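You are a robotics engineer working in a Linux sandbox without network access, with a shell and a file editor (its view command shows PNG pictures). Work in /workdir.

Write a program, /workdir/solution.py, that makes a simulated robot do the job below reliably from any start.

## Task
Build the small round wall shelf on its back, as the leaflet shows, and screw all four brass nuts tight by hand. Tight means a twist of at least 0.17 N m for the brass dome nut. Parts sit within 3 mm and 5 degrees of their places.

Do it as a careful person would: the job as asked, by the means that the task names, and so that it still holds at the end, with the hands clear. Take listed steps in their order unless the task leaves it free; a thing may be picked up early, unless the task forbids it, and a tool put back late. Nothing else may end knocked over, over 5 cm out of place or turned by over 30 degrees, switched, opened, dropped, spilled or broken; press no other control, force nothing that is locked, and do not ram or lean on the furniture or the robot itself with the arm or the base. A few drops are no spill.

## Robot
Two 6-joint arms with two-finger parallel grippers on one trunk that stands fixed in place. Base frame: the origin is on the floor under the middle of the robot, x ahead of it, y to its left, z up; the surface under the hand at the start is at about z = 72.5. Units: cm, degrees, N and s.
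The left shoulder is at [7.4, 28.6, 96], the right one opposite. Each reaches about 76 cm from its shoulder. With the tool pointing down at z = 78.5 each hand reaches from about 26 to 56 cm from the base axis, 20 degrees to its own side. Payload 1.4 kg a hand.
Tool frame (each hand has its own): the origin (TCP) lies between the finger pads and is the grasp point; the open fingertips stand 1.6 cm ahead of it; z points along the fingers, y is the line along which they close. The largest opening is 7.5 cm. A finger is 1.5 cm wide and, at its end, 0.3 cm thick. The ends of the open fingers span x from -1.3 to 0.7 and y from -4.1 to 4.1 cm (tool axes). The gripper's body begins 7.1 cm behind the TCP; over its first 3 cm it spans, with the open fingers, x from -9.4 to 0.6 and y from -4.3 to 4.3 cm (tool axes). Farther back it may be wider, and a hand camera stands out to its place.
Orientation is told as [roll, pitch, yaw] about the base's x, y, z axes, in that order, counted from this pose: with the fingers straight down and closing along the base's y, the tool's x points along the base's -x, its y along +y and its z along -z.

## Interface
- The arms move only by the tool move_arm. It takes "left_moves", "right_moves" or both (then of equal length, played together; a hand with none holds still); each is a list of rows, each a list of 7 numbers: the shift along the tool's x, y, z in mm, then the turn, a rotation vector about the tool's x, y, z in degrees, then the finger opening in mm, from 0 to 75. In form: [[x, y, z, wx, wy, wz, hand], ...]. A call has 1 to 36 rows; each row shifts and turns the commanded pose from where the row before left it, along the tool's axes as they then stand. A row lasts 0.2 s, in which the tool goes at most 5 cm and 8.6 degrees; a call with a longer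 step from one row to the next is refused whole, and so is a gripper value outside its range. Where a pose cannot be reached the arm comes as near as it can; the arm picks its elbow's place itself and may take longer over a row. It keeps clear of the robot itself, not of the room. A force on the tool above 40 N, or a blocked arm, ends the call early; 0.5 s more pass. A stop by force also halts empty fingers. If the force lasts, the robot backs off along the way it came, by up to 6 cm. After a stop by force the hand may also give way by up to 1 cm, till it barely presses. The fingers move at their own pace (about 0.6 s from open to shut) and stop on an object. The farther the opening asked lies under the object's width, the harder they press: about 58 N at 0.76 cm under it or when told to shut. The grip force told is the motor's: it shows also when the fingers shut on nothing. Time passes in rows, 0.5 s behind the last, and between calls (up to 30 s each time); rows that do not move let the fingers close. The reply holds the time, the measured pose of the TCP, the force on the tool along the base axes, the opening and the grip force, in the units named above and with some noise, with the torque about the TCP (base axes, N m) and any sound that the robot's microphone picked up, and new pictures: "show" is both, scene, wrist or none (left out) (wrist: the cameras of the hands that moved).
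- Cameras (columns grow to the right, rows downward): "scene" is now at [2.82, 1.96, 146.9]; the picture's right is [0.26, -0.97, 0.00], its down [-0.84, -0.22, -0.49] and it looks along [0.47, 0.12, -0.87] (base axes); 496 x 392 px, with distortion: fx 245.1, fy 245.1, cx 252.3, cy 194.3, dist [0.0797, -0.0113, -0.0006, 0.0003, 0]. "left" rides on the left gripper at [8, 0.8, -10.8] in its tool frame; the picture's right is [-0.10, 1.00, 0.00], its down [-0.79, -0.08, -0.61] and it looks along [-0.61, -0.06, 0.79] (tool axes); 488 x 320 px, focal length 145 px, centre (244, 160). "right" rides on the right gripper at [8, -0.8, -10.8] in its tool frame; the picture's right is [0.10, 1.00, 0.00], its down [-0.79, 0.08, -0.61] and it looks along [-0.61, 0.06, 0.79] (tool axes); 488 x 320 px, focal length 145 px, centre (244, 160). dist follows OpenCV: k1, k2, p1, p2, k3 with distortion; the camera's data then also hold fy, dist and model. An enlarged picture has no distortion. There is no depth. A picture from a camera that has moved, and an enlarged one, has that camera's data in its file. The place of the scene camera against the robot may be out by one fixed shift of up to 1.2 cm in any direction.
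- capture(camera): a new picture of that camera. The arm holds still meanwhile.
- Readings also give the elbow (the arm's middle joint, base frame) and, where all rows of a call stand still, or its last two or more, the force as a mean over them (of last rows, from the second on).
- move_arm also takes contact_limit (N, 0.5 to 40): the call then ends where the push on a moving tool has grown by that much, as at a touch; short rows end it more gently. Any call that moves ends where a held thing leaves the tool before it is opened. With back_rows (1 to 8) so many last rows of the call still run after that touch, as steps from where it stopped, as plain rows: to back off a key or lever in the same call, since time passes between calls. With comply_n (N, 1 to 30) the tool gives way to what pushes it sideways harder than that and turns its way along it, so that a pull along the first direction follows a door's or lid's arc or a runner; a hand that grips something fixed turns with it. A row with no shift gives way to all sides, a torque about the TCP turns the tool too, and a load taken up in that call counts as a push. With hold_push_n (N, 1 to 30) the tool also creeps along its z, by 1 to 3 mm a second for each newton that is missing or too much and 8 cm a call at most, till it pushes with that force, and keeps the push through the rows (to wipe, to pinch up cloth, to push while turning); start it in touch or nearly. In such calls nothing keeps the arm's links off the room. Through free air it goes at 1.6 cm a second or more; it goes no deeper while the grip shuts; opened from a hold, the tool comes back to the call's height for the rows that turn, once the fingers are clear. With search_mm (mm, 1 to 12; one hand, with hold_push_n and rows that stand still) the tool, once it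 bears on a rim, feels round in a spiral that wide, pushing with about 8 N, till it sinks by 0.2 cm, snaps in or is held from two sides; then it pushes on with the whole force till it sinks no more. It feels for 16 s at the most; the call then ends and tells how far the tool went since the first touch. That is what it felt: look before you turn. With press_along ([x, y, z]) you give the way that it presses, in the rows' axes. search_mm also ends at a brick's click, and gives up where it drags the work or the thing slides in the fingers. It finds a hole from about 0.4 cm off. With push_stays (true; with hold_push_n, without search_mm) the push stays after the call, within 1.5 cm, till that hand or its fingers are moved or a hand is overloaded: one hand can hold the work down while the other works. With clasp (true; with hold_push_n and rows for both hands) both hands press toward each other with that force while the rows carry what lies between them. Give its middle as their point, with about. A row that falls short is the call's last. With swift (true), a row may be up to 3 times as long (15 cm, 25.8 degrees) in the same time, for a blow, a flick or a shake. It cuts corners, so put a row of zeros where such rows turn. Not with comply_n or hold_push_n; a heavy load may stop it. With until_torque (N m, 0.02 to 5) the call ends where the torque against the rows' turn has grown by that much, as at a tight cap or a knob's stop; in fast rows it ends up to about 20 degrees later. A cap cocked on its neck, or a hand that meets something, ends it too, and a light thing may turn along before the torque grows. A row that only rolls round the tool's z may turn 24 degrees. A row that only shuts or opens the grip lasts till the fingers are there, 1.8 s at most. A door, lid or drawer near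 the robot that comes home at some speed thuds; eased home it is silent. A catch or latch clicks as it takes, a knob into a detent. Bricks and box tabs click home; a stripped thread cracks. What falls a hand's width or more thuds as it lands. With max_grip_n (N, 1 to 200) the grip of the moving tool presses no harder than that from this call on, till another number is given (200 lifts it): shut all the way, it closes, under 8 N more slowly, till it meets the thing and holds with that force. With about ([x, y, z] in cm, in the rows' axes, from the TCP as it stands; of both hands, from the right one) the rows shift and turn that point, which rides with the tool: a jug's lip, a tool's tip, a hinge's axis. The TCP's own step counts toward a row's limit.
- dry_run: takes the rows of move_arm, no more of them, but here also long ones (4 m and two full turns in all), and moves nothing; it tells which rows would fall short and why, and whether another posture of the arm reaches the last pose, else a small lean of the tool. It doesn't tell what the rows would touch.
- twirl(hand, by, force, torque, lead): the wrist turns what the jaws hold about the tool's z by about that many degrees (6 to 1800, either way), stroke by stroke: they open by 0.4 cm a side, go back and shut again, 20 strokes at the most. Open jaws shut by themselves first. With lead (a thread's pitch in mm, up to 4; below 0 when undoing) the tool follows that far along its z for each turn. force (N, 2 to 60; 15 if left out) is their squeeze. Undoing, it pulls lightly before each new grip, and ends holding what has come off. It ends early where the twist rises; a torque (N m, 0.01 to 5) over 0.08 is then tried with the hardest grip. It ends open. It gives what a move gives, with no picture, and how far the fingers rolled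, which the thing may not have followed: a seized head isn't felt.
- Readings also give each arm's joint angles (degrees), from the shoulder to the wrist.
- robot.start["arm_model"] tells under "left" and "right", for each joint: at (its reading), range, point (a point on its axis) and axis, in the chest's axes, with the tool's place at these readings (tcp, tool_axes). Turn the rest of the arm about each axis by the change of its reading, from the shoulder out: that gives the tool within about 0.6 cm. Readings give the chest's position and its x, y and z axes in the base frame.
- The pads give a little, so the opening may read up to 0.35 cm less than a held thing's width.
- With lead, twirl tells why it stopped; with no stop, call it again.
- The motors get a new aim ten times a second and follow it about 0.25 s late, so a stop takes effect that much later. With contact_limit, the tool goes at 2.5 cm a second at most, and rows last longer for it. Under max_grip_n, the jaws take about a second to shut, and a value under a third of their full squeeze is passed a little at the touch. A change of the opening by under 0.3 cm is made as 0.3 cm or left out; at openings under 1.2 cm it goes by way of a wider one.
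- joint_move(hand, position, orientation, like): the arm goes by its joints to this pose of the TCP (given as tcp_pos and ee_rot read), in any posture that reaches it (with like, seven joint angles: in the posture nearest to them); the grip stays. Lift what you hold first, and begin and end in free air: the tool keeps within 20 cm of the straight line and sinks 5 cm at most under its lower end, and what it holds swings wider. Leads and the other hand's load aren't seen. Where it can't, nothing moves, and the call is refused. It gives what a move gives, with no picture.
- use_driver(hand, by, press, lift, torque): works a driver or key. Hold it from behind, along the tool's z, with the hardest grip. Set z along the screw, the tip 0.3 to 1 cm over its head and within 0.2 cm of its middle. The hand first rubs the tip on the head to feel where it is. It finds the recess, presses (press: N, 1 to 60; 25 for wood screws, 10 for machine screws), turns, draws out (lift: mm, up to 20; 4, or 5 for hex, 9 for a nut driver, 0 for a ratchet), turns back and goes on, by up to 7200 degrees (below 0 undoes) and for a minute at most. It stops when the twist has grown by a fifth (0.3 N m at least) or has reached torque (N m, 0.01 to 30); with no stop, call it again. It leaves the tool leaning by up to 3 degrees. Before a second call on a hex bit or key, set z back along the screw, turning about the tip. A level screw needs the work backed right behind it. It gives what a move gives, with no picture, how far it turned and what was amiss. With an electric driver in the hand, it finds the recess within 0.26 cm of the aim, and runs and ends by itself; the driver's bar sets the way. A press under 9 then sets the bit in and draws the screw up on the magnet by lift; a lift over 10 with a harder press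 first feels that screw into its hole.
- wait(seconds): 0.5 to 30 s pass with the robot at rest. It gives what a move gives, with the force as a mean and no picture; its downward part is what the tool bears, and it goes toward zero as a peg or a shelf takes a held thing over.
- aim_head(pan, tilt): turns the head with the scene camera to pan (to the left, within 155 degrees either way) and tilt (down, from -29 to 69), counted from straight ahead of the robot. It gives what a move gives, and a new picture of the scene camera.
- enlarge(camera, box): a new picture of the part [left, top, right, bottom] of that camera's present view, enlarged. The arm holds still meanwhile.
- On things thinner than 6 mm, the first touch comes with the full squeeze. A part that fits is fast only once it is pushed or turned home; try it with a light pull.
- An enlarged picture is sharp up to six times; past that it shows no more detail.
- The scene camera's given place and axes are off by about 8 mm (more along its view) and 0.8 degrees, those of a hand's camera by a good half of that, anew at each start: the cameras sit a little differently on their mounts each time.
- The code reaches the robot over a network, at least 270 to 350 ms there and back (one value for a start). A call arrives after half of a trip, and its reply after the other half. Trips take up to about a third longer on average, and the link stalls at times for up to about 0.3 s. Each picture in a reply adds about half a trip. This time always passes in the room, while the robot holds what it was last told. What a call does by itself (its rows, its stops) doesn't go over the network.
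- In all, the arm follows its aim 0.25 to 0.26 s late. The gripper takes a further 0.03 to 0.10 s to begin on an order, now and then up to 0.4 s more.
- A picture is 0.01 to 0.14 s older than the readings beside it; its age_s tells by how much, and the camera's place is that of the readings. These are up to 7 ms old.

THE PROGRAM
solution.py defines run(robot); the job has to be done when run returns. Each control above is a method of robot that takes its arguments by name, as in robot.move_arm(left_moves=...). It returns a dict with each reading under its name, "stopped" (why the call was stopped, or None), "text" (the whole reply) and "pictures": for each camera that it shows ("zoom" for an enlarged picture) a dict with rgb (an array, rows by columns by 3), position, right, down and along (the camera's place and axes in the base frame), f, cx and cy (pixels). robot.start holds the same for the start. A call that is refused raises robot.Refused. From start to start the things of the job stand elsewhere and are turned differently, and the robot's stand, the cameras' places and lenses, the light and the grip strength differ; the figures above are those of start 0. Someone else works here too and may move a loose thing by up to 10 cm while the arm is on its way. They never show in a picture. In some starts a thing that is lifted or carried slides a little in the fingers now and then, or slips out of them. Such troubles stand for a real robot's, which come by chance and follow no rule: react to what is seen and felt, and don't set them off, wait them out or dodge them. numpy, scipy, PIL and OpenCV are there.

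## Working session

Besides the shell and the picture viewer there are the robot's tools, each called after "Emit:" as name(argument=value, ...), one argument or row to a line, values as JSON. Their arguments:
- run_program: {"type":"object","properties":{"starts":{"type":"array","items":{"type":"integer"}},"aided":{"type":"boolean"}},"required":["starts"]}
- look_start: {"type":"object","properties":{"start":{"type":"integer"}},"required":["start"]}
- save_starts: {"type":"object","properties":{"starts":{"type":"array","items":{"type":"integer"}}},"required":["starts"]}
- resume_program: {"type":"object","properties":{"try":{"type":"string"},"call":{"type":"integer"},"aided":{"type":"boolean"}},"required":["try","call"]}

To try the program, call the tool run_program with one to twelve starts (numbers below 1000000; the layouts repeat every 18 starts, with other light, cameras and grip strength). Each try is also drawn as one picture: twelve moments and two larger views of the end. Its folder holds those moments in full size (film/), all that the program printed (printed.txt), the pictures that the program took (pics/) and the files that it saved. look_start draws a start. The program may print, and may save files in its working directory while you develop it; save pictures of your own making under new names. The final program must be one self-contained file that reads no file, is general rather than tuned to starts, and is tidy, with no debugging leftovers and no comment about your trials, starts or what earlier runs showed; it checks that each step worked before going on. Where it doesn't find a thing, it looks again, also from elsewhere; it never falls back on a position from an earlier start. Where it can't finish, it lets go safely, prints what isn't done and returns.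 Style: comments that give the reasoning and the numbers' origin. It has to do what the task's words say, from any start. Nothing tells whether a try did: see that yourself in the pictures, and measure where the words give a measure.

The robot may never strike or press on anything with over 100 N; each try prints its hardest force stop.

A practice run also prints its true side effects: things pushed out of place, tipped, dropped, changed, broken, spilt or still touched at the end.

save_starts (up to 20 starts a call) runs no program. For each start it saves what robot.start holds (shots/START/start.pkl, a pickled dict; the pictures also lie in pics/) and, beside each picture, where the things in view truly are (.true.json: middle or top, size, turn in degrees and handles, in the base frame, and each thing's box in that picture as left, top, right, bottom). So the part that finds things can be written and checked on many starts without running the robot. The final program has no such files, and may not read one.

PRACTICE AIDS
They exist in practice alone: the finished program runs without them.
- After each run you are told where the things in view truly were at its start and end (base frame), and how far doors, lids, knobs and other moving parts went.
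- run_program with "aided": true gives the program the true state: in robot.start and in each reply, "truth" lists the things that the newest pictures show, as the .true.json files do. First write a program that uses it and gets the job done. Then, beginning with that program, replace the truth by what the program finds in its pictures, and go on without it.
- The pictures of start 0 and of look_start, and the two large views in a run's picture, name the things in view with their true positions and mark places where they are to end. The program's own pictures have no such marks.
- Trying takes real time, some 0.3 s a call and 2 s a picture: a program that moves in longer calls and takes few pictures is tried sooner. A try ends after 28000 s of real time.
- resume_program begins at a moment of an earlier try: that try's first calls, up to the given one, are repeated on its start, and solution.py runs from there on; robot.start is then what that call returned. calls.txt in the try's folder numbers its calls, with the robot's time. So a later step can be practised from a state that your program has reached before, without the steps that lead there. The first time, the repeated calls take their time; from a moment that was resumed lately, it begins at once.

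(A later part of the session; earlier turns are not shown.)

```bash
cd /workdir; cat src/50_job.py
```

```text
# ---------------------------------------------------------------- putting parts on the rods

# How closely a part is lined up (three shifts, three turns), and the pushes (N) that it gets in turn to
# enter. The holes leave 0.08 cm all round; those of the front hoop are snug and take 2 to 3 N each.
FITS = {"plank": ((0.04, 0.04, 0.22, 0.8, 0.8, 0.2), (0, 2)),
        "spacer": ((0.035, 0.035, 0.22, 2, 2, 8), (0, 2)),
        "hoop": ((0.04, 0.04, 0.22, 0.6, 0.6, 0.2), (4, 8)),
        "nut": ((0.035, 0.035, 0.22, 1.5, 1.5, 8), (2, 3.5))}
SEATED = 0.15       # twice the scatter of a height taken from pictures
ENTERED = 0.13      # a nut goes 0.25 cm over a rod's tip before it is turned; on top of it, it reads 0
ASTRAY = 0.4        # a hole further than this from its rod's middle is beside the rod
ROD_STEP = 0.82     # so far below its tip a rod gets thicker, and parts may catch there
COCKED = 0.9        # one hole so much deeper than another is 2.5 degrees; at 4.5 a plank wedges


class Fitter(Picker):
    """Threads held parts on to the rods."""

    def pictures_of(self, arm, part, wide=True):
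        """Pictures of a part on the hoop from the hand and from the head; of a small one, close-ups."""
        points = outline_points(part, self.hoop)
        if not isinstance(part, SmallPart):
            return [self.photo(arm, points, 1), self.photo(None, points, 1)]
        pictures = [self.photo(arm, [part.centre - Z], 4.5), self.photo(None, [part.centre], 1)]
        return pictures + [self.photo(arm, points, 1)] if wide else pictures

    def watch(self, arm, part, coarse=True):
        """Finds where a part at the hand is against the hoop; returns the pictures that showed it."""
        part.cov = part.cov + spread([0.03, 0.01, 0.03], [0.1, 0.2, 0.1])
        self.hoop.cov = self.hoop.cov + sliding(0.02, 0.05)
        pictures = self.pictures_of(arm, part, coarse)
        if self.look(arm, pictures, [part, self.hoop], coarse):
            return pictures
        if coarse:
            raise Trouble("the part or the back hoop is not where it was")
        return self.watch(arm, part)

    def rod_offset(self, arm, rod):
        """How far a rod's tip stands from the middle of its hole in the front hoop, by which the hand is placed."""
        tip = self.rods[rod]
        tip.local, tip.cov = np.eye(4), spread([0.06, 0.06, 1e-3], 1e-3)
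        fit(self.watch(arm, arm.held, False), [tip], [tip], self.things + [arm.held], coarse=False)
        note('ROD', tip.local[:3, 3])  #D
        return tip.local[:3, 3]

    def gauge_front(self, arm):
        """Finds how the front hoop lies on the rods.

        Under a push it rolls in the fingers, and its upper edges are easily taken for its
        lower ones. So fits are begun from several depths and tilts, till one is beyond doubt.
        """
        front, holder, random = self.front, self.front.parent, np.random.default_rng(0)
        front.attach(self.hoop, spread([0.1, 0.1, 0.3], [1.5, 1.5, 0.3]))
        self.hoop.cov = self.hoop.cov + sliding(0.05, 0.2)
        pictures, free, found = self.pictures_of(arm, front), [arm.tool, front, self.hoop], []
        before = [(frame.local, frame.cov) for frame in free]
        while len(found) < 8 and all(share < 0.88 for share, _ in found):
            if found:
                front.local = twisted(front.local, np.sqrt(np.diag(front.cov)) * random.standard_normal(6))
            found.append((fit(pictures, self.things, free, self.things)[front][0], front.local))
            for frame, (local, cov) in zip(free, before):
                frame.local, frame.cov = local, cov
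        front.local, front.cov = max(found, key=lambda item: item[0])[1], spread(0.05, 0.25)
        seen = self.look(arm, pictures, [front, self.hoop])
        front.attach(holder, spread(0.04, 0.2))
        note('GAUGE', np.array([share for share, _ in found]), self.depths(front))  #D
        if not seen:
            raise Trouble("the two hoops are not where they were")

    def entry(self, part, seat, depth=0.0):
        """The hand's pose that has the held part over its seat, its underside so far below the rods' tips."""
        return self.hoop.T @ shifted(seat, (ROD_TIP - depth - seat[2, 3]) * Z) @ inverse(part.local)

    @staticmethod
    def depths(part):
        """How far each of a part's holes has come down over its rod's tip."""
        return BOARD_Z + ROD_TIP - apply(part.T, part.shape.holes)[:, 2]

    def on_rods(self, part, seat):
        """Whether a part has its holes over the rods that lead to this seat."""
        holes, rods = (apply(T, part.shape.holes)[:, None, :2] for T in (part.T, self.hoop.T @ seat))
        return np.linalg.norm(holes - rods[:, 0], axis=2).min(1).max() < ASTRAY and self.depths(part).mean() > ENTERED

    def is_seated(self, part, seat):
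        return self.on_rods(part, seat) and self.depths(part).min() > ROD_TIP - seat[2, 3] - SEATED

    def bring_over(self, arm, seat):
        def above(lift):
            q = arm.solve(self.entry(part, seat, -0.6))
            if q is None:
                raise Trouble("a rod is out of reach")
            return q - lift * SHOULDER

        part = arm.held
        self.travel(arm, above(2))
        part.cov = part.cov + spread([0.1, 0.05, 0.1], [0.5, 0.7, 0.5])
        self.watch(arm, part)
        # A rock of every joint both ways finds the middles of their dead bands under this load.
        for goal in (above(1.2) + 1.5 * np.array([1, -1, -1, -1, 1, 1]), above(1.2)):
            arm.follow(arm.ramp(arm.q, goal))

    def line_up(self, arm, seat, tolerance, depth):
        """Sets the part a little above a depth on the rods, so that the shoulder alone will take it past."""
        def settle(tries):
            return arm.settle(self.entry(arm.held, seat, depth), tolerance, arm.held.local[:3, 3], 0.4, tries)

        looks, tries = (2, 3) if depth else (5, 7)      # on the rods there is less to choose
        for _ in range(looks):
            settle(tries)
            self.watch(arm, arm.held, False)
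            if settle(0) < 1.4:
                break
        note('pre', arm.miss(self.entry(arm.held, seat, depth), arm.held.local[:3, 3], 0.4)[0] / [1, 1, 1, DEG, DEG, DEG], 'bias', arm.bias)  #D

    def lower(self, arm, seat, depth, enough, pushes, straight):
        """Lowers the part toward a depth, pushing harder each time; returns whether it got far `enough`, and level.

        It goes `straight` down, or else by the shoulder alone, which is steadier and draws it back
        a little. Once the rods hold a part from the sides, it is wiggled as it is pushed.
        """
        part = arm.held
        for push in pushes:
            wiggle = push > 0 and self.depths(part).max() > 0.45
            if straight:
                path = arm.line(self.entry(part, seat, depth), 0.7)
                self.hoop.cov = self.hoop.cov + sliding(0.05, 0.2)
            else:
                step = (self.depths(part).mean() - depth) / arm.jacobian(arm.q, part.T[:3, 3])[2, 1] * SHOULDER
                path = [arm.q + step * share for share in (0.25, 0.5, 0.75, 1)]
            arm.follow(path, free=False, push=push, wiggle=wiggle)
            if part is self.front:
                self.gauge_front(arm)
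            else:
                self.watch(arm, part, straight)
            depths = self.depths(part)
            note('SLIDE' if straight else 'DIP', 'to %.1f push %.0f' % (depth, push), depths, 'rel', twist_between(self.entry(part, seat) @ part.local, part.T)[[0, 1, 3, 4, 5]] / [1, 1, DEG, DEG, DEG], 'lack', path[-1] - arm.q)  #D
            if np.ptp(depths) > COCKED or (depths.mean() > ENTERED and not self.on_rods(part, seat)):
                return False
            if depths.min() > enough:
                return True
        return False

    def dip(self, arm, seat, kind, depth, attempt):
        """Lines the part up just above a depth and lowers it past that.

        A leaning hand's tip creeps forward as it touches, so it aims a little short. Pictures may
        be out by more than the holes' play, so each attempt aims at the next point of a spiral.
        """
        tolerance, pushes = FITS[kind]
        back = unit(arm.tool.T[:3, 0] * [1, 1, 0])
        aim = 0.03 * back + 0.045 * np.sqrt(attempt) * turn(Z * 2.4 * max(attempt - 1, 0)) @ back
        if kind == "spacer" and depth > 0:
            aim = aim + 0.12 * back     # as far as the thread's play allows
        self.line_up(arm, shifted(seat, aim @ self.hoop.T[:3, :3]), tolerance, depth)
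        self.lower(arm, seat, depth + 0.8, depth + 0.28, pushes, straight=False)

    def back_off(self, arm, seat, depth):
        """Lifts the part to just above a depth, straight up if it is beside its rod."""
        note('SNAG', depth)  #D
        if not self.on_rods(arm.held, seat):
            arm.lift(self.depths(arm.held).max() + 0.5, 0.4)
        else:
            arm.follow(arm.line(self.entry(arm.held, seat, depth - 0.45), 0.4), free=False)
        self.watch(arm, arm.held)

    def start_on_rods(self, arm, seat, kind, attempts=range(10)):
        """Gets the held part's holes over the rods' tips."""
        for attempt in attempts:
            self.dip(arm, seat, kind, 0, attempt)
            if self.on_rods(arm.held, seat):
                return
            self.back_off(arm, seat, 0)
        raise Trouble("it does not go over the rods' tips")

    def slide_down(self, arm, seat, kind):
        """Slides the part down to a seat. Where it hangs up, it is lifted a little and lined up anew."""
        part, way = arm.held, ROD_TIP - seat[2, 3]
        for attempt in range(8):
            reached, moving = self.depths(part).min(), True
            while moving and ENTERED < reached < way - SEATED:
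                # Short steps till it is well on: up to there, a hole that hangs up lets the part cock.
                depth = min(reached + (0.9 if reached < 2 else 4), way + 0.35)
                # A spacer has little play. If it is drawn back as it meets the rod's step, it creeps
                # forward off the step under the push; if it meets it from ahead, it stays caught.
                at_step = kind == "spacer" and reached < ROD_STEP + 0.2
                moving = self.lower(arm, seat, depth, min(reached + 0.25, way - SEATED),
                                    (0, 2) if at_step else (0, 2, 4), straight=not at_step)
                reached = self.depths(part).min()
            if reached > way - 0.6 and self.on_rods(part, seat):
                return      # its own weight does the rest
            if reached > 0.45 and self.on_rods(part, seat):
                self.back_off(arm, seat, reached)
                self.dip(arm, seat, kind, reached, attempt)
            else:
                self.back_off(arm, seat, 0)
                self.start_on_rods(arm, seat, kind)
        self.back_off(arm, seat, 0)
        raise Trouble("it does not slide down")

    def put_on_hoop(self, arm, seat, kind, opening, short=0.0):
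        """Threads the held part on, lets go so far `short` of its seat, and checks that it lies there."""
        part = arm.held
        self.bring_over(arm, seat)
        self.start_on_rods(arm, seat, kind)
        self.slide_down(arm, shifted(seat, short * Z), kind)
        arm.let_go(opening)
        part.parent, part.local = self.hoop, seat
        for _ in range(3):
            part.cov = spread([0.04, 0.04, 0.4], 0.3)
            self.watch(arm, part)
            note('LEFT', twist_between(seat, part.local) / [1, 1, 1, DEG, DEG, DEG])  #D
            if part.local[2, 3] < seat[2, 3] + 2 * SEATED:
                return self.note_seated(part, seat)
            arm.set_opening(0)      # a nip shakes it down
            arm.set_opening(opening)
        part.attach(None, part.cov)
        raise Trouble("it does not sit on its seat")

    def note_seated(self, part, seat):
        part.parent, part.local = self.hoop, seat
        if part not in self.things:
            self.things.append(part)

    def shows_at(self, kind, rod, heights):
        """A small part that the head sees on a rod at about one of these heights, or None."""
        parts = [SmallPart(kind, pose(rod_foot(rod) + z * Z), spread([0.06, 0.06, 0.15], 0.5)) for z in heights]
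        picture, found = self.photo(None, [apply(self.hoop.T, parts[0].centre)], 1), []
        for part in parts:
            part.parent = self.hoop
            found.append((fit([picture], [part], [part], self.things)[part][0], part))
        share, part = max(found, key=lambda item: item[0])
        note('SHOWS', kind, rod, '%.2f' % share, part.local[:3, 3])  #D
        return part if share > 0.6 else None

    # ---- the planks and the front hoop

    def choose_grip(self, arm, part, seat, options, opening):
        """The cheapest of some hand poses, in a big part's frame, that serve both where it lies and at its seat.

        Also returns how far short of the seat to let go: a hand that leans far would meet a rod.
        """
        def surcharge(option):
            grip, short = option
            poses = [shifted(self.hoop.T @ seat @ grip, lift * Z) for lift in (short, ROD_TIP + 0.6 - seat[2, 3])]
            if (any(clearance(apply(T, rest), others) < 0.6 for T in (part.T @ grip, *poses))
                    or clearance(apply(grip, rest), part.shape.solids) < 0.7
                    or clearance(apply(part.T @ grip, tips), others + self.board.solids()) < 0.1):
                return np.inf
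            return arm.strain([part.T @ grip]) + arm.strain(poses)

        others = self.near_obstacles(part)
        tips, rest = np.split(gripper_points(opening, arm.camera.local), [TIP_POINTS])
        options = [(cost + 12 * short, (grip, short)) for cost, grip in options for short in (0, 0.8, 1.6, 2.4)]
        cost, option = cheapest(options, surcharge)
        if option is None:
            raise Trouble("no grip on it is in reach")
        note('grip %.0f' % cost, option[1], option[0][:3, 3], option[0][:3, 2], arm.solve(part.T @ option[0]))  #D
        return option

    def take(self, arm, part, seat, options, opening, width, weight, middle):
        """Picks up a big part, looking again on the way down; returns how far short of its seat to let go."""
        def see(doubt):
            part.cov, points = doubt, outline_points(part)
            if not self.look(arm, [self.photo(arm, points, 4), self.photo(None, points, 2)], [part]):
                raise Trouble("it is not where it was")

        arm.opening = opening
        for height in (9.0, 4.5):
            grip, short = self.choose_grip(arm, part, seat, options, opening - 1)
            self.travel(arm, arm.solve(shifted(part.T @ grip, height * Z)))
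            see(sliding(0.05, 0.1))
        arm.settle(shifted(part.T @ grip, height * Z), (0.4, 0.4, 0.6, 2, 2, 2))
        arm.follow(arm.line(part.T @ grip))
        see(sliding(0.05, 0.1))
        arm.settle(part.T @ grip, (0.15, 0.2, 0.25, 0.7, 0.7, 0.7))
        if not arm.grip(part, width, weight, middle):
            raise Trouble("the fingers missed it")
        see(part.cov)
        arm.lift(4, 0.8)
        see(spread([0.1, 0.03, 0.1], [0.3, 1.5, 0.3]))
        note('grip is', twist_between(inverse(grip), part.local) / [1, 1, 1, DEG, DEG, DEG])  #D
        return short

    def fit_plank(self, bar):
        plank = self.planks[bar]
        arm, seat = self.nearest_arm(plank.T[:3, 3]), self.seats[plank]
        if self.is_seated(plank, shifted(seat, SEATED * Z)):
            return self.note_seated(plank, seat)
        # A plank is the same either way round: its own y is taken to point away from the arm.
        if (plank.T[:3, 3] - arm.pivots[0]) @ plank.T[:3, 1] < 0:
            plank.local = plank.local @ upright(np.zeros(3), 180)
        options = []        # as upright, as deep and as near the middle as reach allows
        for lean in range(10, 76, 5):
            # The gripper's body has to stay above the plank's edge.
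            depth = min(2.2, 7.1 * np.cos(lean * DEG) - 0.6 * np.sin(lean * DEG) - 1.4)
            options += [(lean + 3 * offset - 8 * depth, pose([0, -offset, PLANK_HIGH - depth], hand_axes(90, lean)))
                        for offset in (0, 2, 3, 4, 5, 6, 8)]
        short = self.take(arm, plank, seat, options, 4.5, PLANK_THICK, PLANK_WEIGHT[bar], PLANK_HIGH / 2 * Z)
        self.put_on_hoop(arm, seat, "plank", 4.5, short)

    def fit_front_hoop(self):
        seat = self.seats[self.front]
        if not self.on_rods(self.front, seat):
            self.start_front_hoop(seat)
        self.front.attach(self.hoop, spread(0.04, 0.2))
        for _ in range(12):
            if self.is_seated(self.front, seat):
                return self.note_seated(self.front, seat)
            self.press_front_hoop(seat)
        raise Trouble("it does not go down")

    def start_front_hoop(self, seat):
        """Sets the front hoop on the rods and pushes it down as far as it will go level.

        Once it is on, it is never lifted: the whole shelf would come up with it.
        """
        arm, options = self.nearest_arm(self.front.T[:3, 3]), []
        # Across a bar, near its middle, with the fingertips reaching past it where there is room.
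        ways = itertools.product(BAR_X, (0, -2.5, 2.5), (-0.45, 0.25), (-90, 90), range(-10, 36, 5))
        for x, y, tip, yaw, lean in ways:
            R = hand_axes(yaw, lean)
            cost = abs(x) + 3 * abs(y) + 30 * tip + abs(lean - EASY_LEAN) / 2
            options.append((cost, pose([x, y, tip] - R @ tip_corner(lean), R)))
        self.take(arm, self.front, seat, options, 4.5, 2 * BAR_HALF, HOOP_WEIGHT, np.zeros(3))
        self.bring_over(arm, seat)
        self.start_on_rods(arm, seat, "hoop")
        for push in (5, 8, 11, 14, 17):
            depths = self.depths(self.front)
            if self.is_seated(self.front, seat) or np.ptp(depths) > COCKED:
                break
            self.lower(arm, seat, depths.mean() + 0.3, np.inf, [push], straight=True)
        arm.let_go(4.0)
        self.gauge_front(arm)
        arm.lift(2.5)

    def press_front_hoop(self, seat):
        """Presses with shut fingertips on the bar, toward the hole that stands highest."""
        depths, way = self.depths(self.front), ROD_TIP - seat[2, 3]
        hole = depths.argmin()
        (bar, side), lag = RODS[hole], depths[hole ^ 1] - depths[hole]      # against the bar's other hole
        spot = np.array([BAR_X[bar], side * (ROD_Y[bar] - 3.2) * min(lag / 0.25, 1), HOOP_THICK])
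        ways = [(cost, arm, hand_axes(yaw, lean)) for arm in self.arms
                for lean, (cost, yaw, _) in self.stances(arm, SmallPart("spacer", self.front.T @ pose(spot))).items()]
        if not ways:
            raise Trouble("a corner of it is out of reach")
        _, arm, R = min(ways, key=lambda way: way[0])
        note('PRESS', arm.side, spot, R[:, 2])  #D

        def above(gap):
            return pose(apply(self.front.T, spot) + gap * Z - R @ [0.55, 0, FINGERTIP], R)

        arm.opening = 0
        self.travel(arm, arm.solve(above(2.5)))
        self.gauge_front(arm)
        arm.follow(arm.line(above(0.7), 0.8))
        arm.settle(above(0.7), (0.15, 0.15, 0.35, 3, 3, 5), FINGERTIP * Z)
        for push in (3, 6, 9, 12, 16, 20, 25):
            arm.follow(arm.line(above(-0.3), 0.4), free=False, push=push)
            self.gauge_front(arm)
            note('PRESSED %d' % push, self.depths(self.front), 'tip', twist_between(above(0), arm.tool.T)[:3])  #D
            # Half a centimetre ahead of the others is as far as it goes without cocking.
            if (self.depths(self.front)[hole] > min(way - SEATED / 2, depths[hole] + 0.35)
                    or np.linalg.norm(twist_between(above(0), arm.tool.T)[:2]) > BAR_HALF):
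                break
        arm.lift(2.5)

    # ---- spacers and nuts

    def stances(self, arm, part):
        """For each lean that serves for a small part on its rod: a cost, the best yaw, and the yaws round it."""
        def strain(yaw, lean):
            poses = [small_grip(part, part.centre + lift * Z, yaw, lean) for lift in (0, 3.5)]
            clear = arm.may_reach(poses[0]) and all(
                min(clearance(apply(T, points), obstacles) - 0.7, clearance(apply(T, points), [PLATE]) - 2) > 0
                for T in poses)
            return arm.strain(poses) if clear else np.inf

        def blindness(yaw, lean):
            """Leaning far, the hand's camera sees the part side on and misjudges its distance: the head must help."""
            body = placed(gripper_solids(0)[0], small_grip(part, part.centre, yaw, lean))
            return max(0, lean - 30) * hidden(self.head.T[:3, 3], part.centre[None], [body], [])[0]

        points = gripper_points(2 * part.radius + 2 * FINGER_PLAY, arm.camera.local)[TIP_POINTS:]
        obstacles, swings, found = self.near_obstacles(None), np.arange(-90, 91, 15), {}
        yaws = arm.bearing(part.centre)[0] + swings
        for lean in range(0, max(LEANS) + 1, 5):
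            strains = np.array([strain(yaw, lean) for yaw in yaws])
            # At 45 degrees, a push on the fingertips goes as much forward as down and shoves the shelf along.
            costs = strains + abs(swings) / 4 + abs(lean - 20) / 2 + 4 * max(0, lean - 40)
            if part.kind == "spacer":
                costs += [blindness(yaw, lean) for yaw in yaws]
            low = high = best = costs.argmin()
            while low > 0 and strains[low - 1] < strains[best] + 20:
                low -= 1
            while high < len(yaws) - 1 and strains[high + 1] < strains[best] + 20:
                high += 1
            # A nut takes six turns, so short strokes are dear; they also show that the arm is cramped.
            cost = costs[best] + 6 * 360 / max(yaws[high] - yaws[low], 1)
            if part.kind == "nut":
                cost += blindness(yaws[high], lean)     # it is set on where a stroke begins
            found[lean] = cost, yaws[best], (yaws[high], yaws[low])
        least = min(found.values())[0]
        return {lean: stance for lean, stance in found.items() if stance[0] < least + 15}

    def stances_at_rod(self, kind, rod, height):
        """The arm for a rod and its stances there."""
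        def passing(arm):
            """The arm that is far from the parts needs them passed over, and a place for that."""
            if arm is self.nearest_arm(apply(self.board.T, PARTS_END * Y)):
                return 0
            spots = self.free_spots(part, arm, dict.fromkeys(stances[arm], 0))
            return 12 + (max(0, spots[0][0]) / 3 if spots else 70)

        part = SmallPart(kind, self.hoop.T @ pose(rod_foot(rod) + height * Z))
        stances = {arm: self.stances(arm, part) for arm in self.arms}
        _, arm = cheapest([(min(stances[arm].values())[0], arm) for arm in self.arms if stances[arm]], passing)
        if arm is None:
            raise Trouble("its rod is out of reach")
        note('stances', arm.side, rod, {k: (round(c), round(y), round(r[0] - r[1])) for k, (c, y, r) in stances[arm].items()})  #D
        return arm, stances[arm]

    def fetch_for(self, arm, kind, stances):
        """Picks up a part at a lean that serves at its rod; returns that lean."""
        least = min(stances.values())[0]
        return self.fetch(arm, kind, {lean: stance[0] - least for lean, stance in stances.items()}).lean

    def round_seat(self, arm, rod, height, yaw, lean):
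        """The seat of the round part in this hand, turned to suit the hand's yaw."""
        turned = hand_axes(yaw, lean) @ arm.held.local[:3, :3]
        return upright(rod_foot(rod) + height * Z, heading(turned) - heading(self.hoop.T))

    def fit_spacer(self, rod):
        # An attempt that was broken off may have left one there.
        spacer = self.shows_at("spacer", rod, [SPACER_SEAT]) if rod in self.tried else None
        if spacer is not None:
            return self.note_seated(spacer, pose(rod_foot(rod) + SPACER_SEAT * Z))
        arm, stances = self.stances_at_rod("spacer", rod, SPACER_SEAT)
        lean = self.fetch_for(arm, "spacer", stances)
        self.tried.add(rod)
        seat = self.round_seat(arm, rod, SPACER_SEAT, stances[lean][1], lean)
        self.put_on_hoop(arm, seat, "spacer", 2 * (SPACER_RADIUS + FINGER_PLAY))
```

```bash
cd /workdir; cat src/45_small.py; cat /tmp/t128.py; cat dev/replay.py
```

```text
# ---------------------------------------------------------------- picking up spacers and nuts

PARTS_END = -35                 # where along the board the small parts are laid out
LEANS = range(-40, 46, 5)       # beyond these the gripper's body or its camera meets the board
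EASY_LEAN = 15                  # puts the wrist above the fingertips, so that a push goes straight down
FINGER_PLAY = 0.55              # between each open finger and a small part
STANDS, LIES = 10, 60           # degrees of tilt up to which a part stands, and from which it lies on its side
RELAY_COST = 30                 # a grip more awkward than this is worse than moving the part first
SMALL_WEIGHT = {"spacer": 0.02, "nut": 0.3}     # N, from their sizes in plastic and brass


def tip_corner(lean):
    """The point of the fingertips' edge, a little inside its lower corner, that is aimed at a part."""
    return np.array([0.08 + lean / 120, 0, FINGERTIP])


def small_grip(part, centre, yaw, lean, depth=None):
    """The hand's pose with the fingertips so far below a small part's centre.

    If no depth is given, they end about 1.5 mm above a standing part's underside.
    """
    R = hand_axes(yaw, lean)
    return pose(centre - (part.height / 2 - 0.27 if depth is None else depth) * Z - R @ tip_corner(lean), R)


class Grip:
    """A way to hold a small part: the hand's yaw and lean, the width between the fingers, and their depth."""

    def __init__(self, part, yaw, lean, width, depth):
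        self.part, self.yaw, self.lean, self.width, self.depth = part, yaw, lean, width, depth
        self.opening = width + 2 * FINGER_PLAY

    @property
    def T(self):
        return small_grip(self.part, self.part.centre, self.yaw, self.lean, self.depth)


class Picker(Cell):
    """Finds the small parts, picks them up and, where that helps, sets them down elsewhere."""

    def room_for(self, arm, T, opening, obstacles):
        """How clear the hand is of the things round it at a pose near the board."""
        points = apply(T, gripper_points(opening, arm.camera.local))
        tips, rest = np.split(points, [TIP_POINTS])
        floors = [box_solid([-200, -200, 0], [200, 200, TABLE_Z]), *self.board.solids()]
        # The fingertips are steered by sight; the rest of the hand sways, and gets more room.
        return min(clearance(tips, obstacles), 15 * clearance(tips, floors),
                   0.4 * clearance(rest, obstacles), 0.7 * clearance(rest, floors))

    def awkwardness(self, arm, T, sight, opening, obstacles, least_room):
        """A cost for working at a pose near the board, from where the hand's camera has to see a point."""
        room = self.room_for(arm, T, opening, obstacles) if arm.may_reach(T) else 0
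        q = arm.solve(T) if room > least_room else None
        if q is None:
            return np.inf
        # Close to the robot, the plate is in the way of the view, and of the hand, which comes down aslant there.
        plate, points = arm.plate(q), apply(T, gripper_points(opening, arm.camera.local))
        room = min(room, *(0.5 * clearance(points + lift * (Z + X / 4), [plate]) for lift in (0, 3, 6, 9)))
        if room <= least_room or hidden(apply(T, arm.camera.local[:3, 3]), sight[None] - 0.7 * X, [plate], [])[0]:
            return np.inf
        return arm.strain([T, shifted(T, 3 * Z)]) + 50 * max(0, least_room + 0.7 - room)

    def grips(self, arm, part, lean_costs):
        """The ways in which an arm can take a part with these leans, each with its cost, best first."""
        outward, axis = arm.bearing(part.centre)[0], part.T[:3, 2]
        toward, tilt = np.arctan2(axis[1], axis[0]) / DEG, part.tilt()
        across = 2 * part.radius
        if tilt < STANDS:
            ways = [(0, outward + k, across, None) for k in range(-165, 180, 15)]
        elif tilt < LIES:
            # It rests on some edge, so the fingers go only just past its middle. They will turn it square to them.
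            ways = [(60 * abs(np.sin(k * DEG)), toward + k, across + 0.7 * abs(np.sin(k * DEG)), 0.2)
                    for k in range(-180, 180, 15)]
        else:
            # By its round side, well past its middle, or else by its ends; flat ends need less depth.
            ends = [(120, NUT_HIGH, 0.45)] if part.kind == "nut" else [(120, SPACER_HIGH, 0.45), (130, SPACER_HIGH, 0)]
            ways = [(cost, toward + k, width, depth) for k in (-90, 0, 90, 180)
                    for cost, width, depth in (ends if k % 180 else [(0, across, 0.45)])]
        options = [(cost + lean_cost + abs(wrapped(yaw - outward)) / 4, Grip(part, yaw, lean, width, depth))
                   for cost, yaw, width, depth in ways for lean, lean_cost in lean_costs.items()]
        obstacles = self.near_obstacles(part)
        return best_first(options, lambda grip: self.awkwardness(
            arm, grip.T, part.centre, grip.opening, obstacles, 0.2))

    # ---- finding one

    def view_from_above(self, arm, point, again=0):
        """Brings the hand's camera over a point; asked again, from another side."""
        part, obstacles = SmallPart("nut", pose(point)), self.near_obstacles(None)
        outward = arm.bearing(point)[0]
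        liked = outward + (0, 45, -45)[again % 3]
        ways = itertools.product(range(-120, 121, 30), range(-15, 46, 15), (5, 9, 15), (0, 5))
        options = [(abs(swing) / 3 + abs(lean - EASY_LEAN) + 6 * lift + 4 * beyond,
                    small_grip(part, part.centre + lift * Z + beyond * X, liked + swing, lean))
                   for swing, lean, lift, beyond in ways]
        _, T = cheapest(options, lambda T: self.awkwardness(arm, T, point - X, 4.0, obstacles, 0.8))
        if T is not None:
            arm.opening = 4.0
            self.travel(arm, arm.solve(T))
        return T is not None

    def failures_at(self, part):
        return sum(np.linalg.norm(point - part.centre) < 2 for point in self.failures)

    def misgivings(self, part):
        """Grows with how unlikely it is that a coloured patch is a part."""
        return 0.4 * self.failures_at(part) + max(0, self.off_board(part.centre)) / 3 + 3 * max(0, 0.75 - part.merit)

    def searches(self):
        """Looks for the small parts, each time more widely."""
        def head_view(y):
            self.note_loose(self.photo(None, block_points(self.board.T @ pose([0, y, 0]), 19, 15, 1), 0))

        head_view(PARTS_END)
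        yield
        for arm in self.arms:
            self.park(arm)
        for y in (-48, 40, 15, -10, PARTS_END):
            head_view(y)
        yield
        for x, y in ((-15, -35), (0, -38), (13, -35), (-15, -18), (0, -20), (13, -18), (-15, 0), (0, 0), (12, 0),
                     (-15, 18), (12, 18)):
            point = apply(self.board.T, [x, y, 0])
            arm = self.nearest_arm(point)
            if self.view_from_above(arm, point):
                picture = self.photo(arm, [point], 11)
                self.look(arm, [picture])
                self.note_loose(picture, point)
                yield

    def nearest_arm(self, point):
        return min(self.arms, key=lambda arm: arm.bearing(point)[1])

    def candidates(self, kind, doubt):
        for _ in self.searches():
            likely = [part for part in self.loose if part.kind == kind and self.misgivings(part) < doubt]
            if likely:
                return likely
        return []

    def inspect(self, arm, guess, again):
        """Looks at a candidate from close by; returns the part as it lies, or None."""
        if not self.view_from_above(arm, guess.T[:3, 3], again):
            return None
        picture = self.photo(arm, [guess.centre], 7)
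        self.look(arm, [picture])
        self.note_loose(picture, guess.centre)
        # Under glare its colour may not stand out, though its outline does.
        guess = next((part for part in self.loose
                      if part.kind == guess.kind and np.linalg.norm(part.centre - guess.centre) < 2), guess)
        part = self.identify(picture, guess)
        if part is not None:
            self.loose = [other for other in self.loose if other is not guess] + [part]
        return part

    # ---- taking it

    def pick(self, arm, grip):
        """Takes a part, looking again on the way down since it may have been moved; returns whether it is held."""
        def seen():
            part.cov = part.cov + sliding(0.03, 1)
            return self.look(arm, [self.photo(arm, [part.centre], 5)], [part])

        part, arm.opening = grip.part, grip.opening
        self.travel(arm, arm.solve(shifted(grip.T, 2.4 * Z)))
        if not seen():
            return False
        arm.settle(shifted(grip.T, 2.4 * Z), (0.2, 0.2, 0.5, 2, 2, 3), FINGERTIP * Z)
        arm.follow(arm.line(shifted(grip.T, 0.1 * Z), 0.8), free=False)
        held = seen()
        if held:
            arm.settle(grip.T, (0.2, 0.2, 0.11, 2, 2, 4), FINGERTIP * Z)
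            held = arm.grip(part, grip.width, SMALL_WEIGHT[part.kind], np.zeros(3))
        if not held:
            arm.let_go(grip.opening)
        else:
            self.loose.remove(part)
            part.local[1, 3] -= (inverse(arm.tool.T) @ pose(part.centre))[1, 3]      # the jaws centre it
            self.look(arm, [self.photo(arm, [part.centre], 5)], [part], widenings=0)
            note('in hand', apply(inverse(arm.tool.T), part.centre), 'height %.2f' % (part.T[2, 3] - BOARD_Z), 'tilt %.1f' % part.tilt())  #D
        arm.lift(2.5)
        return held

    def free_spots(self, part, taker, lean_costs):
        """Clear places on the board from which `taker` could take a part well, with the costs of that."""
        def best_grip(point):
            return next(self.grips(taker, SmallPart(part.kind, pose(point)), lean_costs), (np.inf,))[0]

        obstacles, spots = self.near_obstacles(part), []
        for x, y in itertools.product(np.arange(-14.5, 15, 2.4), np.arange(-44, -10, 2.4)):
            point = apply(self.board.T, [x, y, 0])
            room = min(clearance(point[None] + 0.5 * Z, obstacles),
                       np.linalg.norm((point - self.hoop.T[:3, 3])[:2]) - RING_OUTER)
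            if room > 2.4:      # an arm works best about 38 cm from its shoulder, and away from the plate
                spots.append((abs(taker.bearing(point)[1] - 38) - 2 * min(room, 5) + max(0, 27 - point[0]), point))
        spots.sort(key=lambda spot: spot[0])
        return list(itertools.islice(best_first(spots[:24], best_grip), 8))

    def set_down_pose(self, arm, grip, point):
        """The cost of setting a part down at a point as upright as may be, and the hand's axes placed at that point.

        A part let go within 40 degrees of upright falls on to its base, as it is wider than high.
        """
        part, obstacles, options = grip.part, self.near_obstacles(grip.part) + self.beyond_board(), []
        local = inverse(grip.T) @ part.T
        outward = arm.bearing(point)[0]
        for lean in LEANS:
            tilt = part.tilt(hand_axes(0, lean) @ local[:3, 2])
            if part.tilt() > STANDS or lean == grip.lean:
                cost = tilt + 3 * max(0, tilt - 35)
                options += [(cost + abs(swing) / 4, pose(point, hand_axes(outward + swing, lean)))
                            for swing in range(-105, 106, 15)]
        return cheapest(options, lambda T: self.awkwardness(
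            arm, self.lowered(arm, part.shape, local, T), point, grip.opening, obstacles, 0.7))

    @staticmethod
    def lowered(arm, shape, local, T):
        """The hand's pose, turned as T, that has a held part over T's place and just on the board."""
        part = apply(local, shape.edges[:, 0]) @ T[:3, :3].T
        fingers = gripper_points(2.0, arm.camera.local)[:TIP_POINTS] @ T[:3, :3].T
        lowest = min(part[:, 2].min(), fingers[:, 2].min() - 0.1)
        return shifted(T, -np.r_[part.mean(0)[:2], lowest])

    def relay(self, arm, part, taker, lean_costs):
        """Moves a part to where `taker` can take it with one of the given leans; returns whether it did.

        A part that does not stand, or can be taken only awkwardly, is first stood up well within this arm's reach.
        """
        def best_spot(grip):
            return cheapest(spots, lambda point: self.set_down_pose(arm, grip, point)[0])

        # For standing a part up, the side from which it is taken matters as well as the lean.
        stands = part.tilt() < STANDS
        grips = [way for lean in LEANS for way in itertools.islice(
            self.grips(arm, part, {lean: abs(lean - EASY_LEAN) / 2}), 1 if stands else 3)]
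        for purpose in [(taker, lean_costs)] * int(stands) + [(arm, {EASY_LEAN: 0})]:
            spots = self.free_spots(part, *purpose)
            _, grip = cheapest(sorted(grips, key=lambda way: way[0])[:16], lambda grip: best_spot(grip)[0])
            cost = _  #D
            if grip is not None:
                break
        else:
            return False
        _, T = self.set_down_pose(arm, grip, best_spot(grip)[1])
        note('relay', arm.side, 'yaw %.0f lean %d cost %.0f' % (grip.yaw, grip.lean, cost), 'to', T[:3, 3], T[:3, 2], 'set-down %.0f' % self.set_down_pose(arm, grip, T[:3, 3])[0], 'room %.2f' % self.room_for(arm, self.lowered(arm, part.shape, inverse(grip.T) @ part.T, T), grip.opening, self.near_obstacles(part)), arm.solve(self.lowered(arm, part.shape, inverse(grip.T) @ part.T, T)), 'pick', part.centre, 'room %.2f' % self.room_for(arm, grip.T, grip.opening, self.near_obstacles(part)), arm.solve(grip.T), 'spots', [round(c) for c, _ in spots])  #D
        if not self.pick(arm, grip):
            return False
        self.travel(arm, arm.solve(shifted(self.lowered(arm, part.shape, part.local, T), 2.4 * Z)))
        self.look(arm, [self.photo(arm, [T[:3, 3]], 9)], [part])
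        arm.follow(arm.line(self.lowered(arm, part.shape, part.local, T), 0.6), free=False)
        arm.let_go(grip.opening)
        arm.lift(3)
        self.loose.append(SmallPart(part.kind, pose(T[:3, 3])))
        return True

    def fetch(self, arm, kind, lean_costs):
        """Ends with a part upright in this arm's fingers, at one of the given leans; returns the grip."""
        def direct(part):
            return next(self.grips(arm, part, lean_costs if part.tilt() < STANDS else {}), (np.inf, None))

        def effort(option):
            part, cost = option
            distance = self.nearest_arm(part.centre).bearing(part.centre)[1]
            return 60 * self.misgivings(part) + min(cost, limit + distance / 10)

        limit, doubt = RELAY_COST, 1
        for _ in range(14):
            options = [(part, direct(part)[0]) for part in self.candidates(kind, doubt)]
            if not options:
                if doubt > 1:
                    break
                doubt = 3       # once the whole search has shown nothing likely, the unlikely is tried too
                continue
            guess, cost = min(options, key=effort)
            failed = self.failures_at(guess)
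            hand = arm if cost < limit and failed % 3 < 2 else self.nearest_arm(guess.centre)
            self.failures.append(guess.centre)      # till it is shown otherwise
            part = self.inspect(hand, guess, failed)
            if part is None:
                continue
            cost, grip = direct(part) if hand is arm else (np.inf, None)
            if grip is not None:
                note('direct', arm.side, 'yaw %.0f lean %d cost %.0f' % (grip.yaw, grip.lean, cost), part.centre, 'room %.2f' % self.room_for(arm, grip.T, grip.opening, self.near_obstacles(part)), arm.solve(grip.T))  #D
                if self.pick(arm, grip):
                    self.failures.pop()
                    return grip
            else:
                stood = part.tilt() < STANDS
                if self.relay(hand, part, arm, lean_costs):
                    self.failures.pop()
                    limit += 2 * RELAY_COST * stood     # it now lies as well as it can
        raise Trouble(f"no {kind} could be picked up")
exec(open('/workdir/dev/replay.py').read())
job,r=surveyed('035_start128')
r.seq=[60]; picture=job.photo()
long_,short=job.planks
T0=long_.T; rng=np.random.default_rng(1)
others=[b for b in job.things if b is not long_]
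for k in range(14):
    B=upright(T0[:3,3]+[*rng.normal(0,.6,2),3],heading(T0)+rng.uniform(-2.5,2.5)+180*(k%2)); out=[]
    for T in search_level(picture,long_.shape,BOARD_Z,B[:2,3],(12,12),heading(B)+np.arange(-48,48,4),3):
        long_.local,long_.cov=T,sliding(.4,2)
        res=fit([picture],[long_],[long_],others)
        out.append('%s %.2f/%d'%((long_.T-T0)[:2,3].round(1),*res[long_]))
    print('%.1f'%wrapped(heading(B)-heading(T0)),*out,sep=' | ')
exec(open('/workdir/dev/lib.py').read())
import json,pickle
Cell.photo=_photo
def pic(run,n,kind='zoom'):
    d=json.load(open(f'/workdir/runs/{run}/pics/{n:03d}_{kind}.json'))
    d['rgb']=cv2.imread(f'/workdir/runs/{run}/pics/{n:03d}_{kind}.png')[...,::-1].copy(); return d
class Fake:
    Refused=Refused
    def __init__(s,run,seq):
        s.start=pickle.load(open(sorted(glob.glob('/workdir/shots/*/start.pkl'))[0],'rb')); s.run=run; s.seq=list(seq)
    def aim_head(s,**k): return {'pictures':{'scene':pic(s.run,s.seq.pop(0),'scene')}}
    def enlarge(s,**k): return {'pictures':{'zoom':pic(s.run,s.seq.pop(0))}}
def surveyed(run):
    n=[int(os.path.basename(f).split('_')[0]) for f in sorted(glob.glob(f'/workdir/runs/{run}/pics/*_scene.png'))][1]
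    r=Fake(run,range(n,n+5)); job=Job(r)
    for a in job.arms: a.q=PARKED.copy(); a.update_tool()
    job.survey(6); return job,r
```

```bash
cd /workdir; cat src/60_nuts.py src/70_run.py
```

```text
# ---------------------------------------------------------------- screwing the nuts on

PITCH = 0.1                         # an M6 thread
THREAD_START = ROD_TIP - 0.3        # the height at which a nut sits on its rod before it is turned
MOST_TURN = 4500                    # degrees; twice what the 6 mm of thread take
SNUG, TIGHT = 0.12, 0.34            # N m: well over a free nut's drag, and twice the 0.17 asked for
SLACK = 35                          # degrees; on a tight nut, the pads and the wrist give by half of that
HOLD_DOWN = 4                       # N on the nut: the thread takes, and the light shelf stays put
TUG_UP, TUG_ASIDE = 0.7, 3.3        # cm and degrees of the wrist: about 2.5 and 1.5 N, less than the shelf weighs
NUT_OPENING = 4.8
SWING_LIFT = 2.6                    # a swinging hand may sag by a centimetre, and must not hook the hoop


class Spanner:
    """A hand that swings round a rod to turn its nut. It leans, so the whole arm takes part."""

    def __init__(self, cell, arm, nut, rod, height, lean, stroke):
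        self.cell, self.arm, self.nut, self.rod, self.height = cell, arm, nut, rod, height
        self.first, self.last = stroke
        self.middle, self.turned, self.stand = (self.first + self.last) / 2, 0.0, self.nut_at(0)[:2, 3]
        # The hand's pose round the nut; the fingertips keep 4.5 mm above the hoop.
        self.around = small_grip(nut, (NUT_SIDE / 2 + 0.3) * Z, 0, lean)

    def yaw(self):
        return self.middle + wrapped(np.arctan2(-self.arm.tool.T[0, 1], self.arm.tool.T[1, 1]) / DEG - self.middle)

    def nut_at(self, yaw):
        return upright(apply(self.cell.hoop.T, rod_foot(self.rod) + self.height * Z), yaw)

    def hand_at(self, yaw, lift=0.0):
        return shifted(self.nut_at(yaw) @ self.around, lift * Z)

    def arc(self, hold, end, step):
        """Postures, `step` degrees apart, that swing the hand toward a yaw with this pose against the nut."""
        path = [self.arm.q]
        for yaw in np.linspace(self.yaw(), end, int(abs(end - self.yaw()) / step) + 2)[1:]:
            q = self.arm.solve(self.nut_at(yaw) @ hold, path[-1])
            if q is None:
                break
            path.append(q)
        return path[1:] or path

    def look(self):
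        """Finds the hoop and the nut's height anew; returns the gap under the nut."""
        before = self.cell.hoop.T  #D
        self.cell.note_seated(self.nut, pose(rod_foot(self.rod) + self.height * Z))
        self.nut.cov = spread([0.02, 0.02, 0.15], 0.3)
        self.nut.faintness = 0.2    # close over the hoop it is brass on brass; the grip's width will confirm it
        self.cell.hoop.cov = self.cell.hoop.cov + sliding(0.04, 0.2)
        self.cell.watch(self.arm, self.nut)
        self.height = max(NUT_SEAT, (self.height + self.nut.local[2, 3]) / 2)
        note('NUT turned %.0f yaw %.0f gap %.2f' % (self.turned, self.yaw(), self.nut.local[2, 3] - NUT_SEAT), 'w %.1f' % self.arm.width, 'hand off', twist_between(self.hand_at(self.yaw()), self.arm.tool.T)[:3], 'hoop', twist_between(before, self.cell.hoop.T)[[0, 1, 5]] / [1, 1, DEG], self.cell.hoop.T[:2, 3], '%.1f' % heading(self.cell.hoop.T), nut_truth(self))  #D
        if np.linalg.norm(self.nut_at(0)[:2, 3] - self.stand) > 2:
            raise Trouble("the shelf has moved, and the strokes no longer suit it")
        return self.nut.local[2, 3] - NUT_SEAT

    def come_over(self):
        """Comes from afar to a nut that is on its rod."""
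        self.arm.opening = NUT_OPENING
        self.cell.travel(self.arm, self.arm.solve(self.hand_at(self.middle, SWING_LIFT + 0.5)))
        self.look()

    def rise(self):
        """Opens, and lifts the fingers clear of the hoop."""
        if self.arm.opening == 0:
            self.arm.let_go(NUT_OPENING)
        for extra in np.arange(5) * 0.3:    # friction may hold the shoulder back
            if twist_between(self.hand_at(self.yaw()), self.arm.tool.T)[2] > SWING_LIFT - 0.7:
                return
            self.arm.follow(self.arm.line(self.hand_at(self.yaw(), SWING_LIFT + extra), 1.0))
        raise Trouble("the hand does not come up from the nut")

    def take_hold(self, yaw):
        """Swings to a yaw above the nut, comes down and shuts the fingers, but only at the right height."""
        for _ in range(3):
            self.rise()
            self.arm.follow(self.arc(shifted(self.around, SWING_LIFT * Z), yaw, 12), swift=True)
            reached = self.yaw()
            note('SWUNG', twist_between(self.hand_at(reached, SWING_LIFT), self.arm.tool.T)[:3])  #D
            self.arm.follow(self.arm.line(self.hand_at(reached, 0.2), 0.6))
            self.look()
            if self.arm.settle(self.hand_at(reached), (0.25, 0.3, 0.2, 2, 2, 8), FINGERTIP * Z, tries=6) < 1.4:
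                self.arm.set_opening(0)
                note('HOLD', twist_between(self.hand_at(self.yaw()), self.arm.tool.T)[:3], self.arm.width)  #D
                if abs(self.arm.width - 2 * NUT_RADIUS) < PAD_GIVE:
                    return
        raise Trouble("the fingers miss the nut")

    def turn_to(self, yaw, step, torque):
        """Turns the nut clockwise toward a yaw, by so many degrees a row; returns whether it withstood a torque."""
        before = self.yaw()
        hold = inverse(self.nut_at(before)) @ self.arm.tool.T     # keeping to this strains the shelf least
        self.arm.follow(self.arc(hold, yaw, step), free=False, push=HOLD_DOWN, until_torque=torque)
        self.turned += before - self.yaw()
        self.height = max(NUT_SEAT, self.height - PITCH * (before - self.yaw()) / 360)
        note('STROKE %.2f by %.0f' % (torque, before - self.yaw()), repr(self.arm.stopped)[:60], self.arm.moment, self.arm.width, twist_between(self.hand_at(self.yaw()), self.arm.tool.T)[:3])  #D
        return "torque" in self.arm.stopped

    def start_thread(self):
        """Gives the held nut a quarter turn and tugs at it; returns whether the thread has taken.

        Pictures cannot tell a nut on the rod's rim from one in place, and let go there it would fall off.
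        """
        arm, hoop = self.arm, self.cell.hoop
        arm.held = None     # till the tug shows it free, lifting it might lift the shelf
        self.turn_to(max(self.last, self.first - 90), 7, SNUG)
        before, rises = arm.q, arm.jacobian(arm.q, self.nut.centre)[2]
        tug = TUG_UP / rises[1] * SHOULDER + np.copysign(TUG_ASIDE, rises[3]) * NOD
        was = self.nut.T[:3, 3] - self.nut_at(0)[:3, 3]  #D
        arm.follow([before + share * tug for share in (0.3, 0.65, 1)], free=False)
        read = self.nut.T[:3, 3] - self.nut_at(0)[:3, 3]; stood = hoop.T  #D
        hoop.cov = hoop.cov + sliding(0.1, 0.4)
        self.cell.watch(arm, self.nut)
        note('TUG was', was, 'read', read, 'seen', self.nut.T[:3, 3] - self.nut_at(0)[:3, 3], 'asked', tug[[1, 3]], 'got', (arm.q - before)[[1, 3]], 'hoop', twist_between(stood, hoop.T)[[0, 1, 5]] / [1, 1, DEG], nut_truth(self))  #D
        # A free nut follows the tug by 1.3 cm.
        if np.linalg.norm(self.nut.T[:3, 3] - self.nut_at(0)[:3, 3]) > 0.7:
            arm.held = self.nut
            return False
        arm.load = None
        arm.follow([before], free=False)
        return True

    def tighten(self):
        """Turns on slowly, so that the stop comes in time; returns whether the nut withstood the full twist."""
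        self.take_hold(min(self.first, self.middle + 35))
        withstood = self.turn_to(max(self.last, self.middle - 35), 2.5, TIGHT)
        self.rise()
        if withstood and self.look() > 2 * SEATED:
            raise Trouble("the nut is stuck above the hoop")
        return withstood

    def screw_down(self):
        """Runs the nut down and tightens it, and leaves the hand open above it."""
        for _ in range(100):
            if self.arm.opening > 0:
                self.take_hold(self.first)
            if self.turn_to(self.last, 7, SNUG) and any(self.tighten() for _ in range(2)):
                return
            self.rise()
            if self.turned > MOST_TURN:
                break
        raise Trouble("the nut does not get tight")


# ---------------------------------------------------------------- the job

ATTEMPTS = 6    # for each step; after a failed one the hands are cleared and everything is looked for again


class Job(Fitter):

    def __init__(self, robot):
        super().__init__(robot)
        self.mishaps = Trouble, robot.Refused, ValueError   # the last comes from a fit to a useless picture
        self.done = 0  #D
        self.tried = set()      # the rods to which a spacer has been carried
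        self.nuts = {}          # the nut that has been carried to each rod
        self.unchecked = []     # the rods whose nuts are to be tried again

    def prepare(self):
        """Parks the arms, finds how their cameras sit, and finds the big parts."""
        for arm in self.arms:
            arm.follow(arm.ramp(arm.q, PARKED, 4.0))
            arm.jump(PARKED)
            if not any(self.calibrate_camera(arm) for _ in range(3)):
                raise Trouble(f"the {arm.side} camera does not show its fingers")
        for pan in HEAD_PANS:
            try:
                return self.survey(pan)
            except self.mishaps as trouble:
                print(f"the first look round: {trouble}")
        raise Trouble("the parts were not found")

    def start_nut(self, rod):
        """Fetches a nut and gets its thread to take; returns the hand on it."""
        arm, stances = self.stances_at_rod("nut", rod, NUT_SEAT)
        lean = self.fetch_for(arm, "nut", stances)
        self.nuts[rod], attempts = arm.held, iter(range(14))
        while True:     # till the attempts run out, which raises Trouble
            spanner = Spanner(self, arm, arm.held, rod, THREAD_START, lean, stances[lean][2])
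            seat = self.round_seat(arm, rod, THREAD_START, spanner.first, lean)
            self.bring_over(arm, seat)
            self.start_on_rods(arm, shifted(seat, self.rod_offset(arm, rod)), "nut", attempts)
            if spanner.start_thread():
                return spanner

    def return_to(self, rod):
        """A hand above the nut that is on a rod."""
        nut = self.nuts[rod]
        arm, stances = self.stances_at_rod("nut", rod, NUT_SEAT)
        lean = min(stances, key=lambda lean: stances[lean][0])
        spanner = Spanner(self, arm, nut, rod, max(NUT_SEAT, nut.local[2, 3]), lean, stances[lean][2])
        spanner.come_over()
        return spanner

    def fit_nut(self, rod):
        if rod in self.nuts:    # an attempt that was broken off may have left one there
            self.things = [thing for thing in self.things if thing is not self.nuts[rod]]
            self.nuts[rod] = self.shows_at("nut", rod, np.linspace(NUT_SEAT, THREAD_START, 3))
        spanner = self.start_nut(rod) if self.nuts.get(rod) is None else self.return_to(rod)
        spanner.screw_down()
        self.note_turned(rod)

    def note_turned(self, rod):
        """Turning one nut may let the stack under the others settle, so they are to be tried again."""
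        self.unchecked = [other for other in reversed(self.nuts) if other != rod]

    def check_nuts(self):
        """Goes round the nuts till each has stood the full twist since any of them last gave."""
        for _ in range(3 * len(RODS)):
            rod = self.unchecked[0]
            spanner = self.return_to(rod)
            if not spanner.tighten():
                spanner.screw_down()
            note('CHECKED', rod, spanner.turned)  #D
            self.unchecked.remove(rod)
            if spanner.turned > SLACK:
                self.note_turned(rod)
            if not self.unchecked:
                return
        raise Trouble("they keep giving")

    def steps(self):
        """The leaflet's steps. Far rods come first, as the hand leans over the near ones."""
        names = {rod: f"{('far', 'near')[rod[0]]} {'left' if rod[1] > 0 else 'right'}" for rod in RODS}
        rods = sorted(RODS, key=lambda rod: rod[1])
        return [*((f"the check of the {arm.side} arm", self.calibrate_arm, arm) for arm in self.arms),
                ("the long plank", self.fit_plank, 0), ("the short plank", self.fit_plank, 1),
                *((f"the {names[rod]} spacer", self.fit_spacer, rod) for rod in rods),
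                ("the front hoop", self.fit_front_hoop),
                *((f"the {names[rod]} nut", self.fit_nut, rod) for rod in rods),
                ("the last check of the nuts", self.check_nuts)]

    def clear_hands(self):
        """Empties the hands and parks them."""
        for arm in self.arms:
            if arm.held is not None:
                self.put_back(arm)
            if arm.opening == 0:
                arm.let_go(max(4.0, arm.width + 1.5))
            self.park(arm)

    def put_back(self, arm):
        """Sets a held part down where it was taken from; a big one that is on the rods stays there."""
        part, (place, posture) = arm.held, arm.taken_from
        if part in self.seats and self.on_rods(part, self.seats[part]):
            return arm.let_go(4.0)
        try:
            self.travel(arm, arm.rise(posture, arm.lowest(posture) + 4.5)[-1])
            self.look(arm, [self.photo(arm, outline_points(part), 4)], [part])
            # A big part may have slid in the fingers; of a round one, the pictures lose the turn.
            home = place @ inverse(part.local) if part in self.seats else arm.predict(posture)
            arm.settle(shifted(home, 4 * Z), (0.2, 0.2, 0.5, 1, 1, 1), part.local[:3, 3])
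            arm.follow(arm.line(home, 0.7), free=False)
        except Dropped:
            pass
        arm.let_go(max(4.0, arm.width + 1.5))

    def attempt(self, name, action, *arguments):
        """Does a step, beginning anew where it goes wrong; returns whether it was done."""
        for attempt in range(ATTEMPTS):
            self.enough = SEEN - 0.03 * attempt     # glare that hid some edges will hide them again
            try:
                if attempt:
                    self.clear_hands()
                    self.find_again()
                action(*arguments)
                return True
            except self.mishaps as trouble:
                print(f"{name}: {trouble}")
                note('TROUBLE', name, repr(trouble), _tb.format_exc() if isinstance(trouble, ValueError) else '')  #D
        return False

    def build(self):
        """Does the steps in their order; returns the names of those left undone."""
        steps = self.steps()
        steps = steps[self.done:getattr(self, 'stop', 99)]  #D
        while steps and self.attempt(*steps[0]):
            self.done += 1; checkpoint(self, steps[0][0])  #D
            steps.pop(0)
        return [name for name, *_ in steps]


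def run(robot):
    job = Job(robot)
    try:
        job.prepare()
    except job.mishaps as trouble:
        print(f"Nothing is built: {trouble}")
        return
    checkpoint(job, 'survey')  #D
    left = job.build()
    if not job.attempt("clearing the hands", job.clear_hands):
        left.append("clearing the hands")
    print("Not done: " + ", ".join(left) if left else "The shelf is built and its four nuts are tight.")
```

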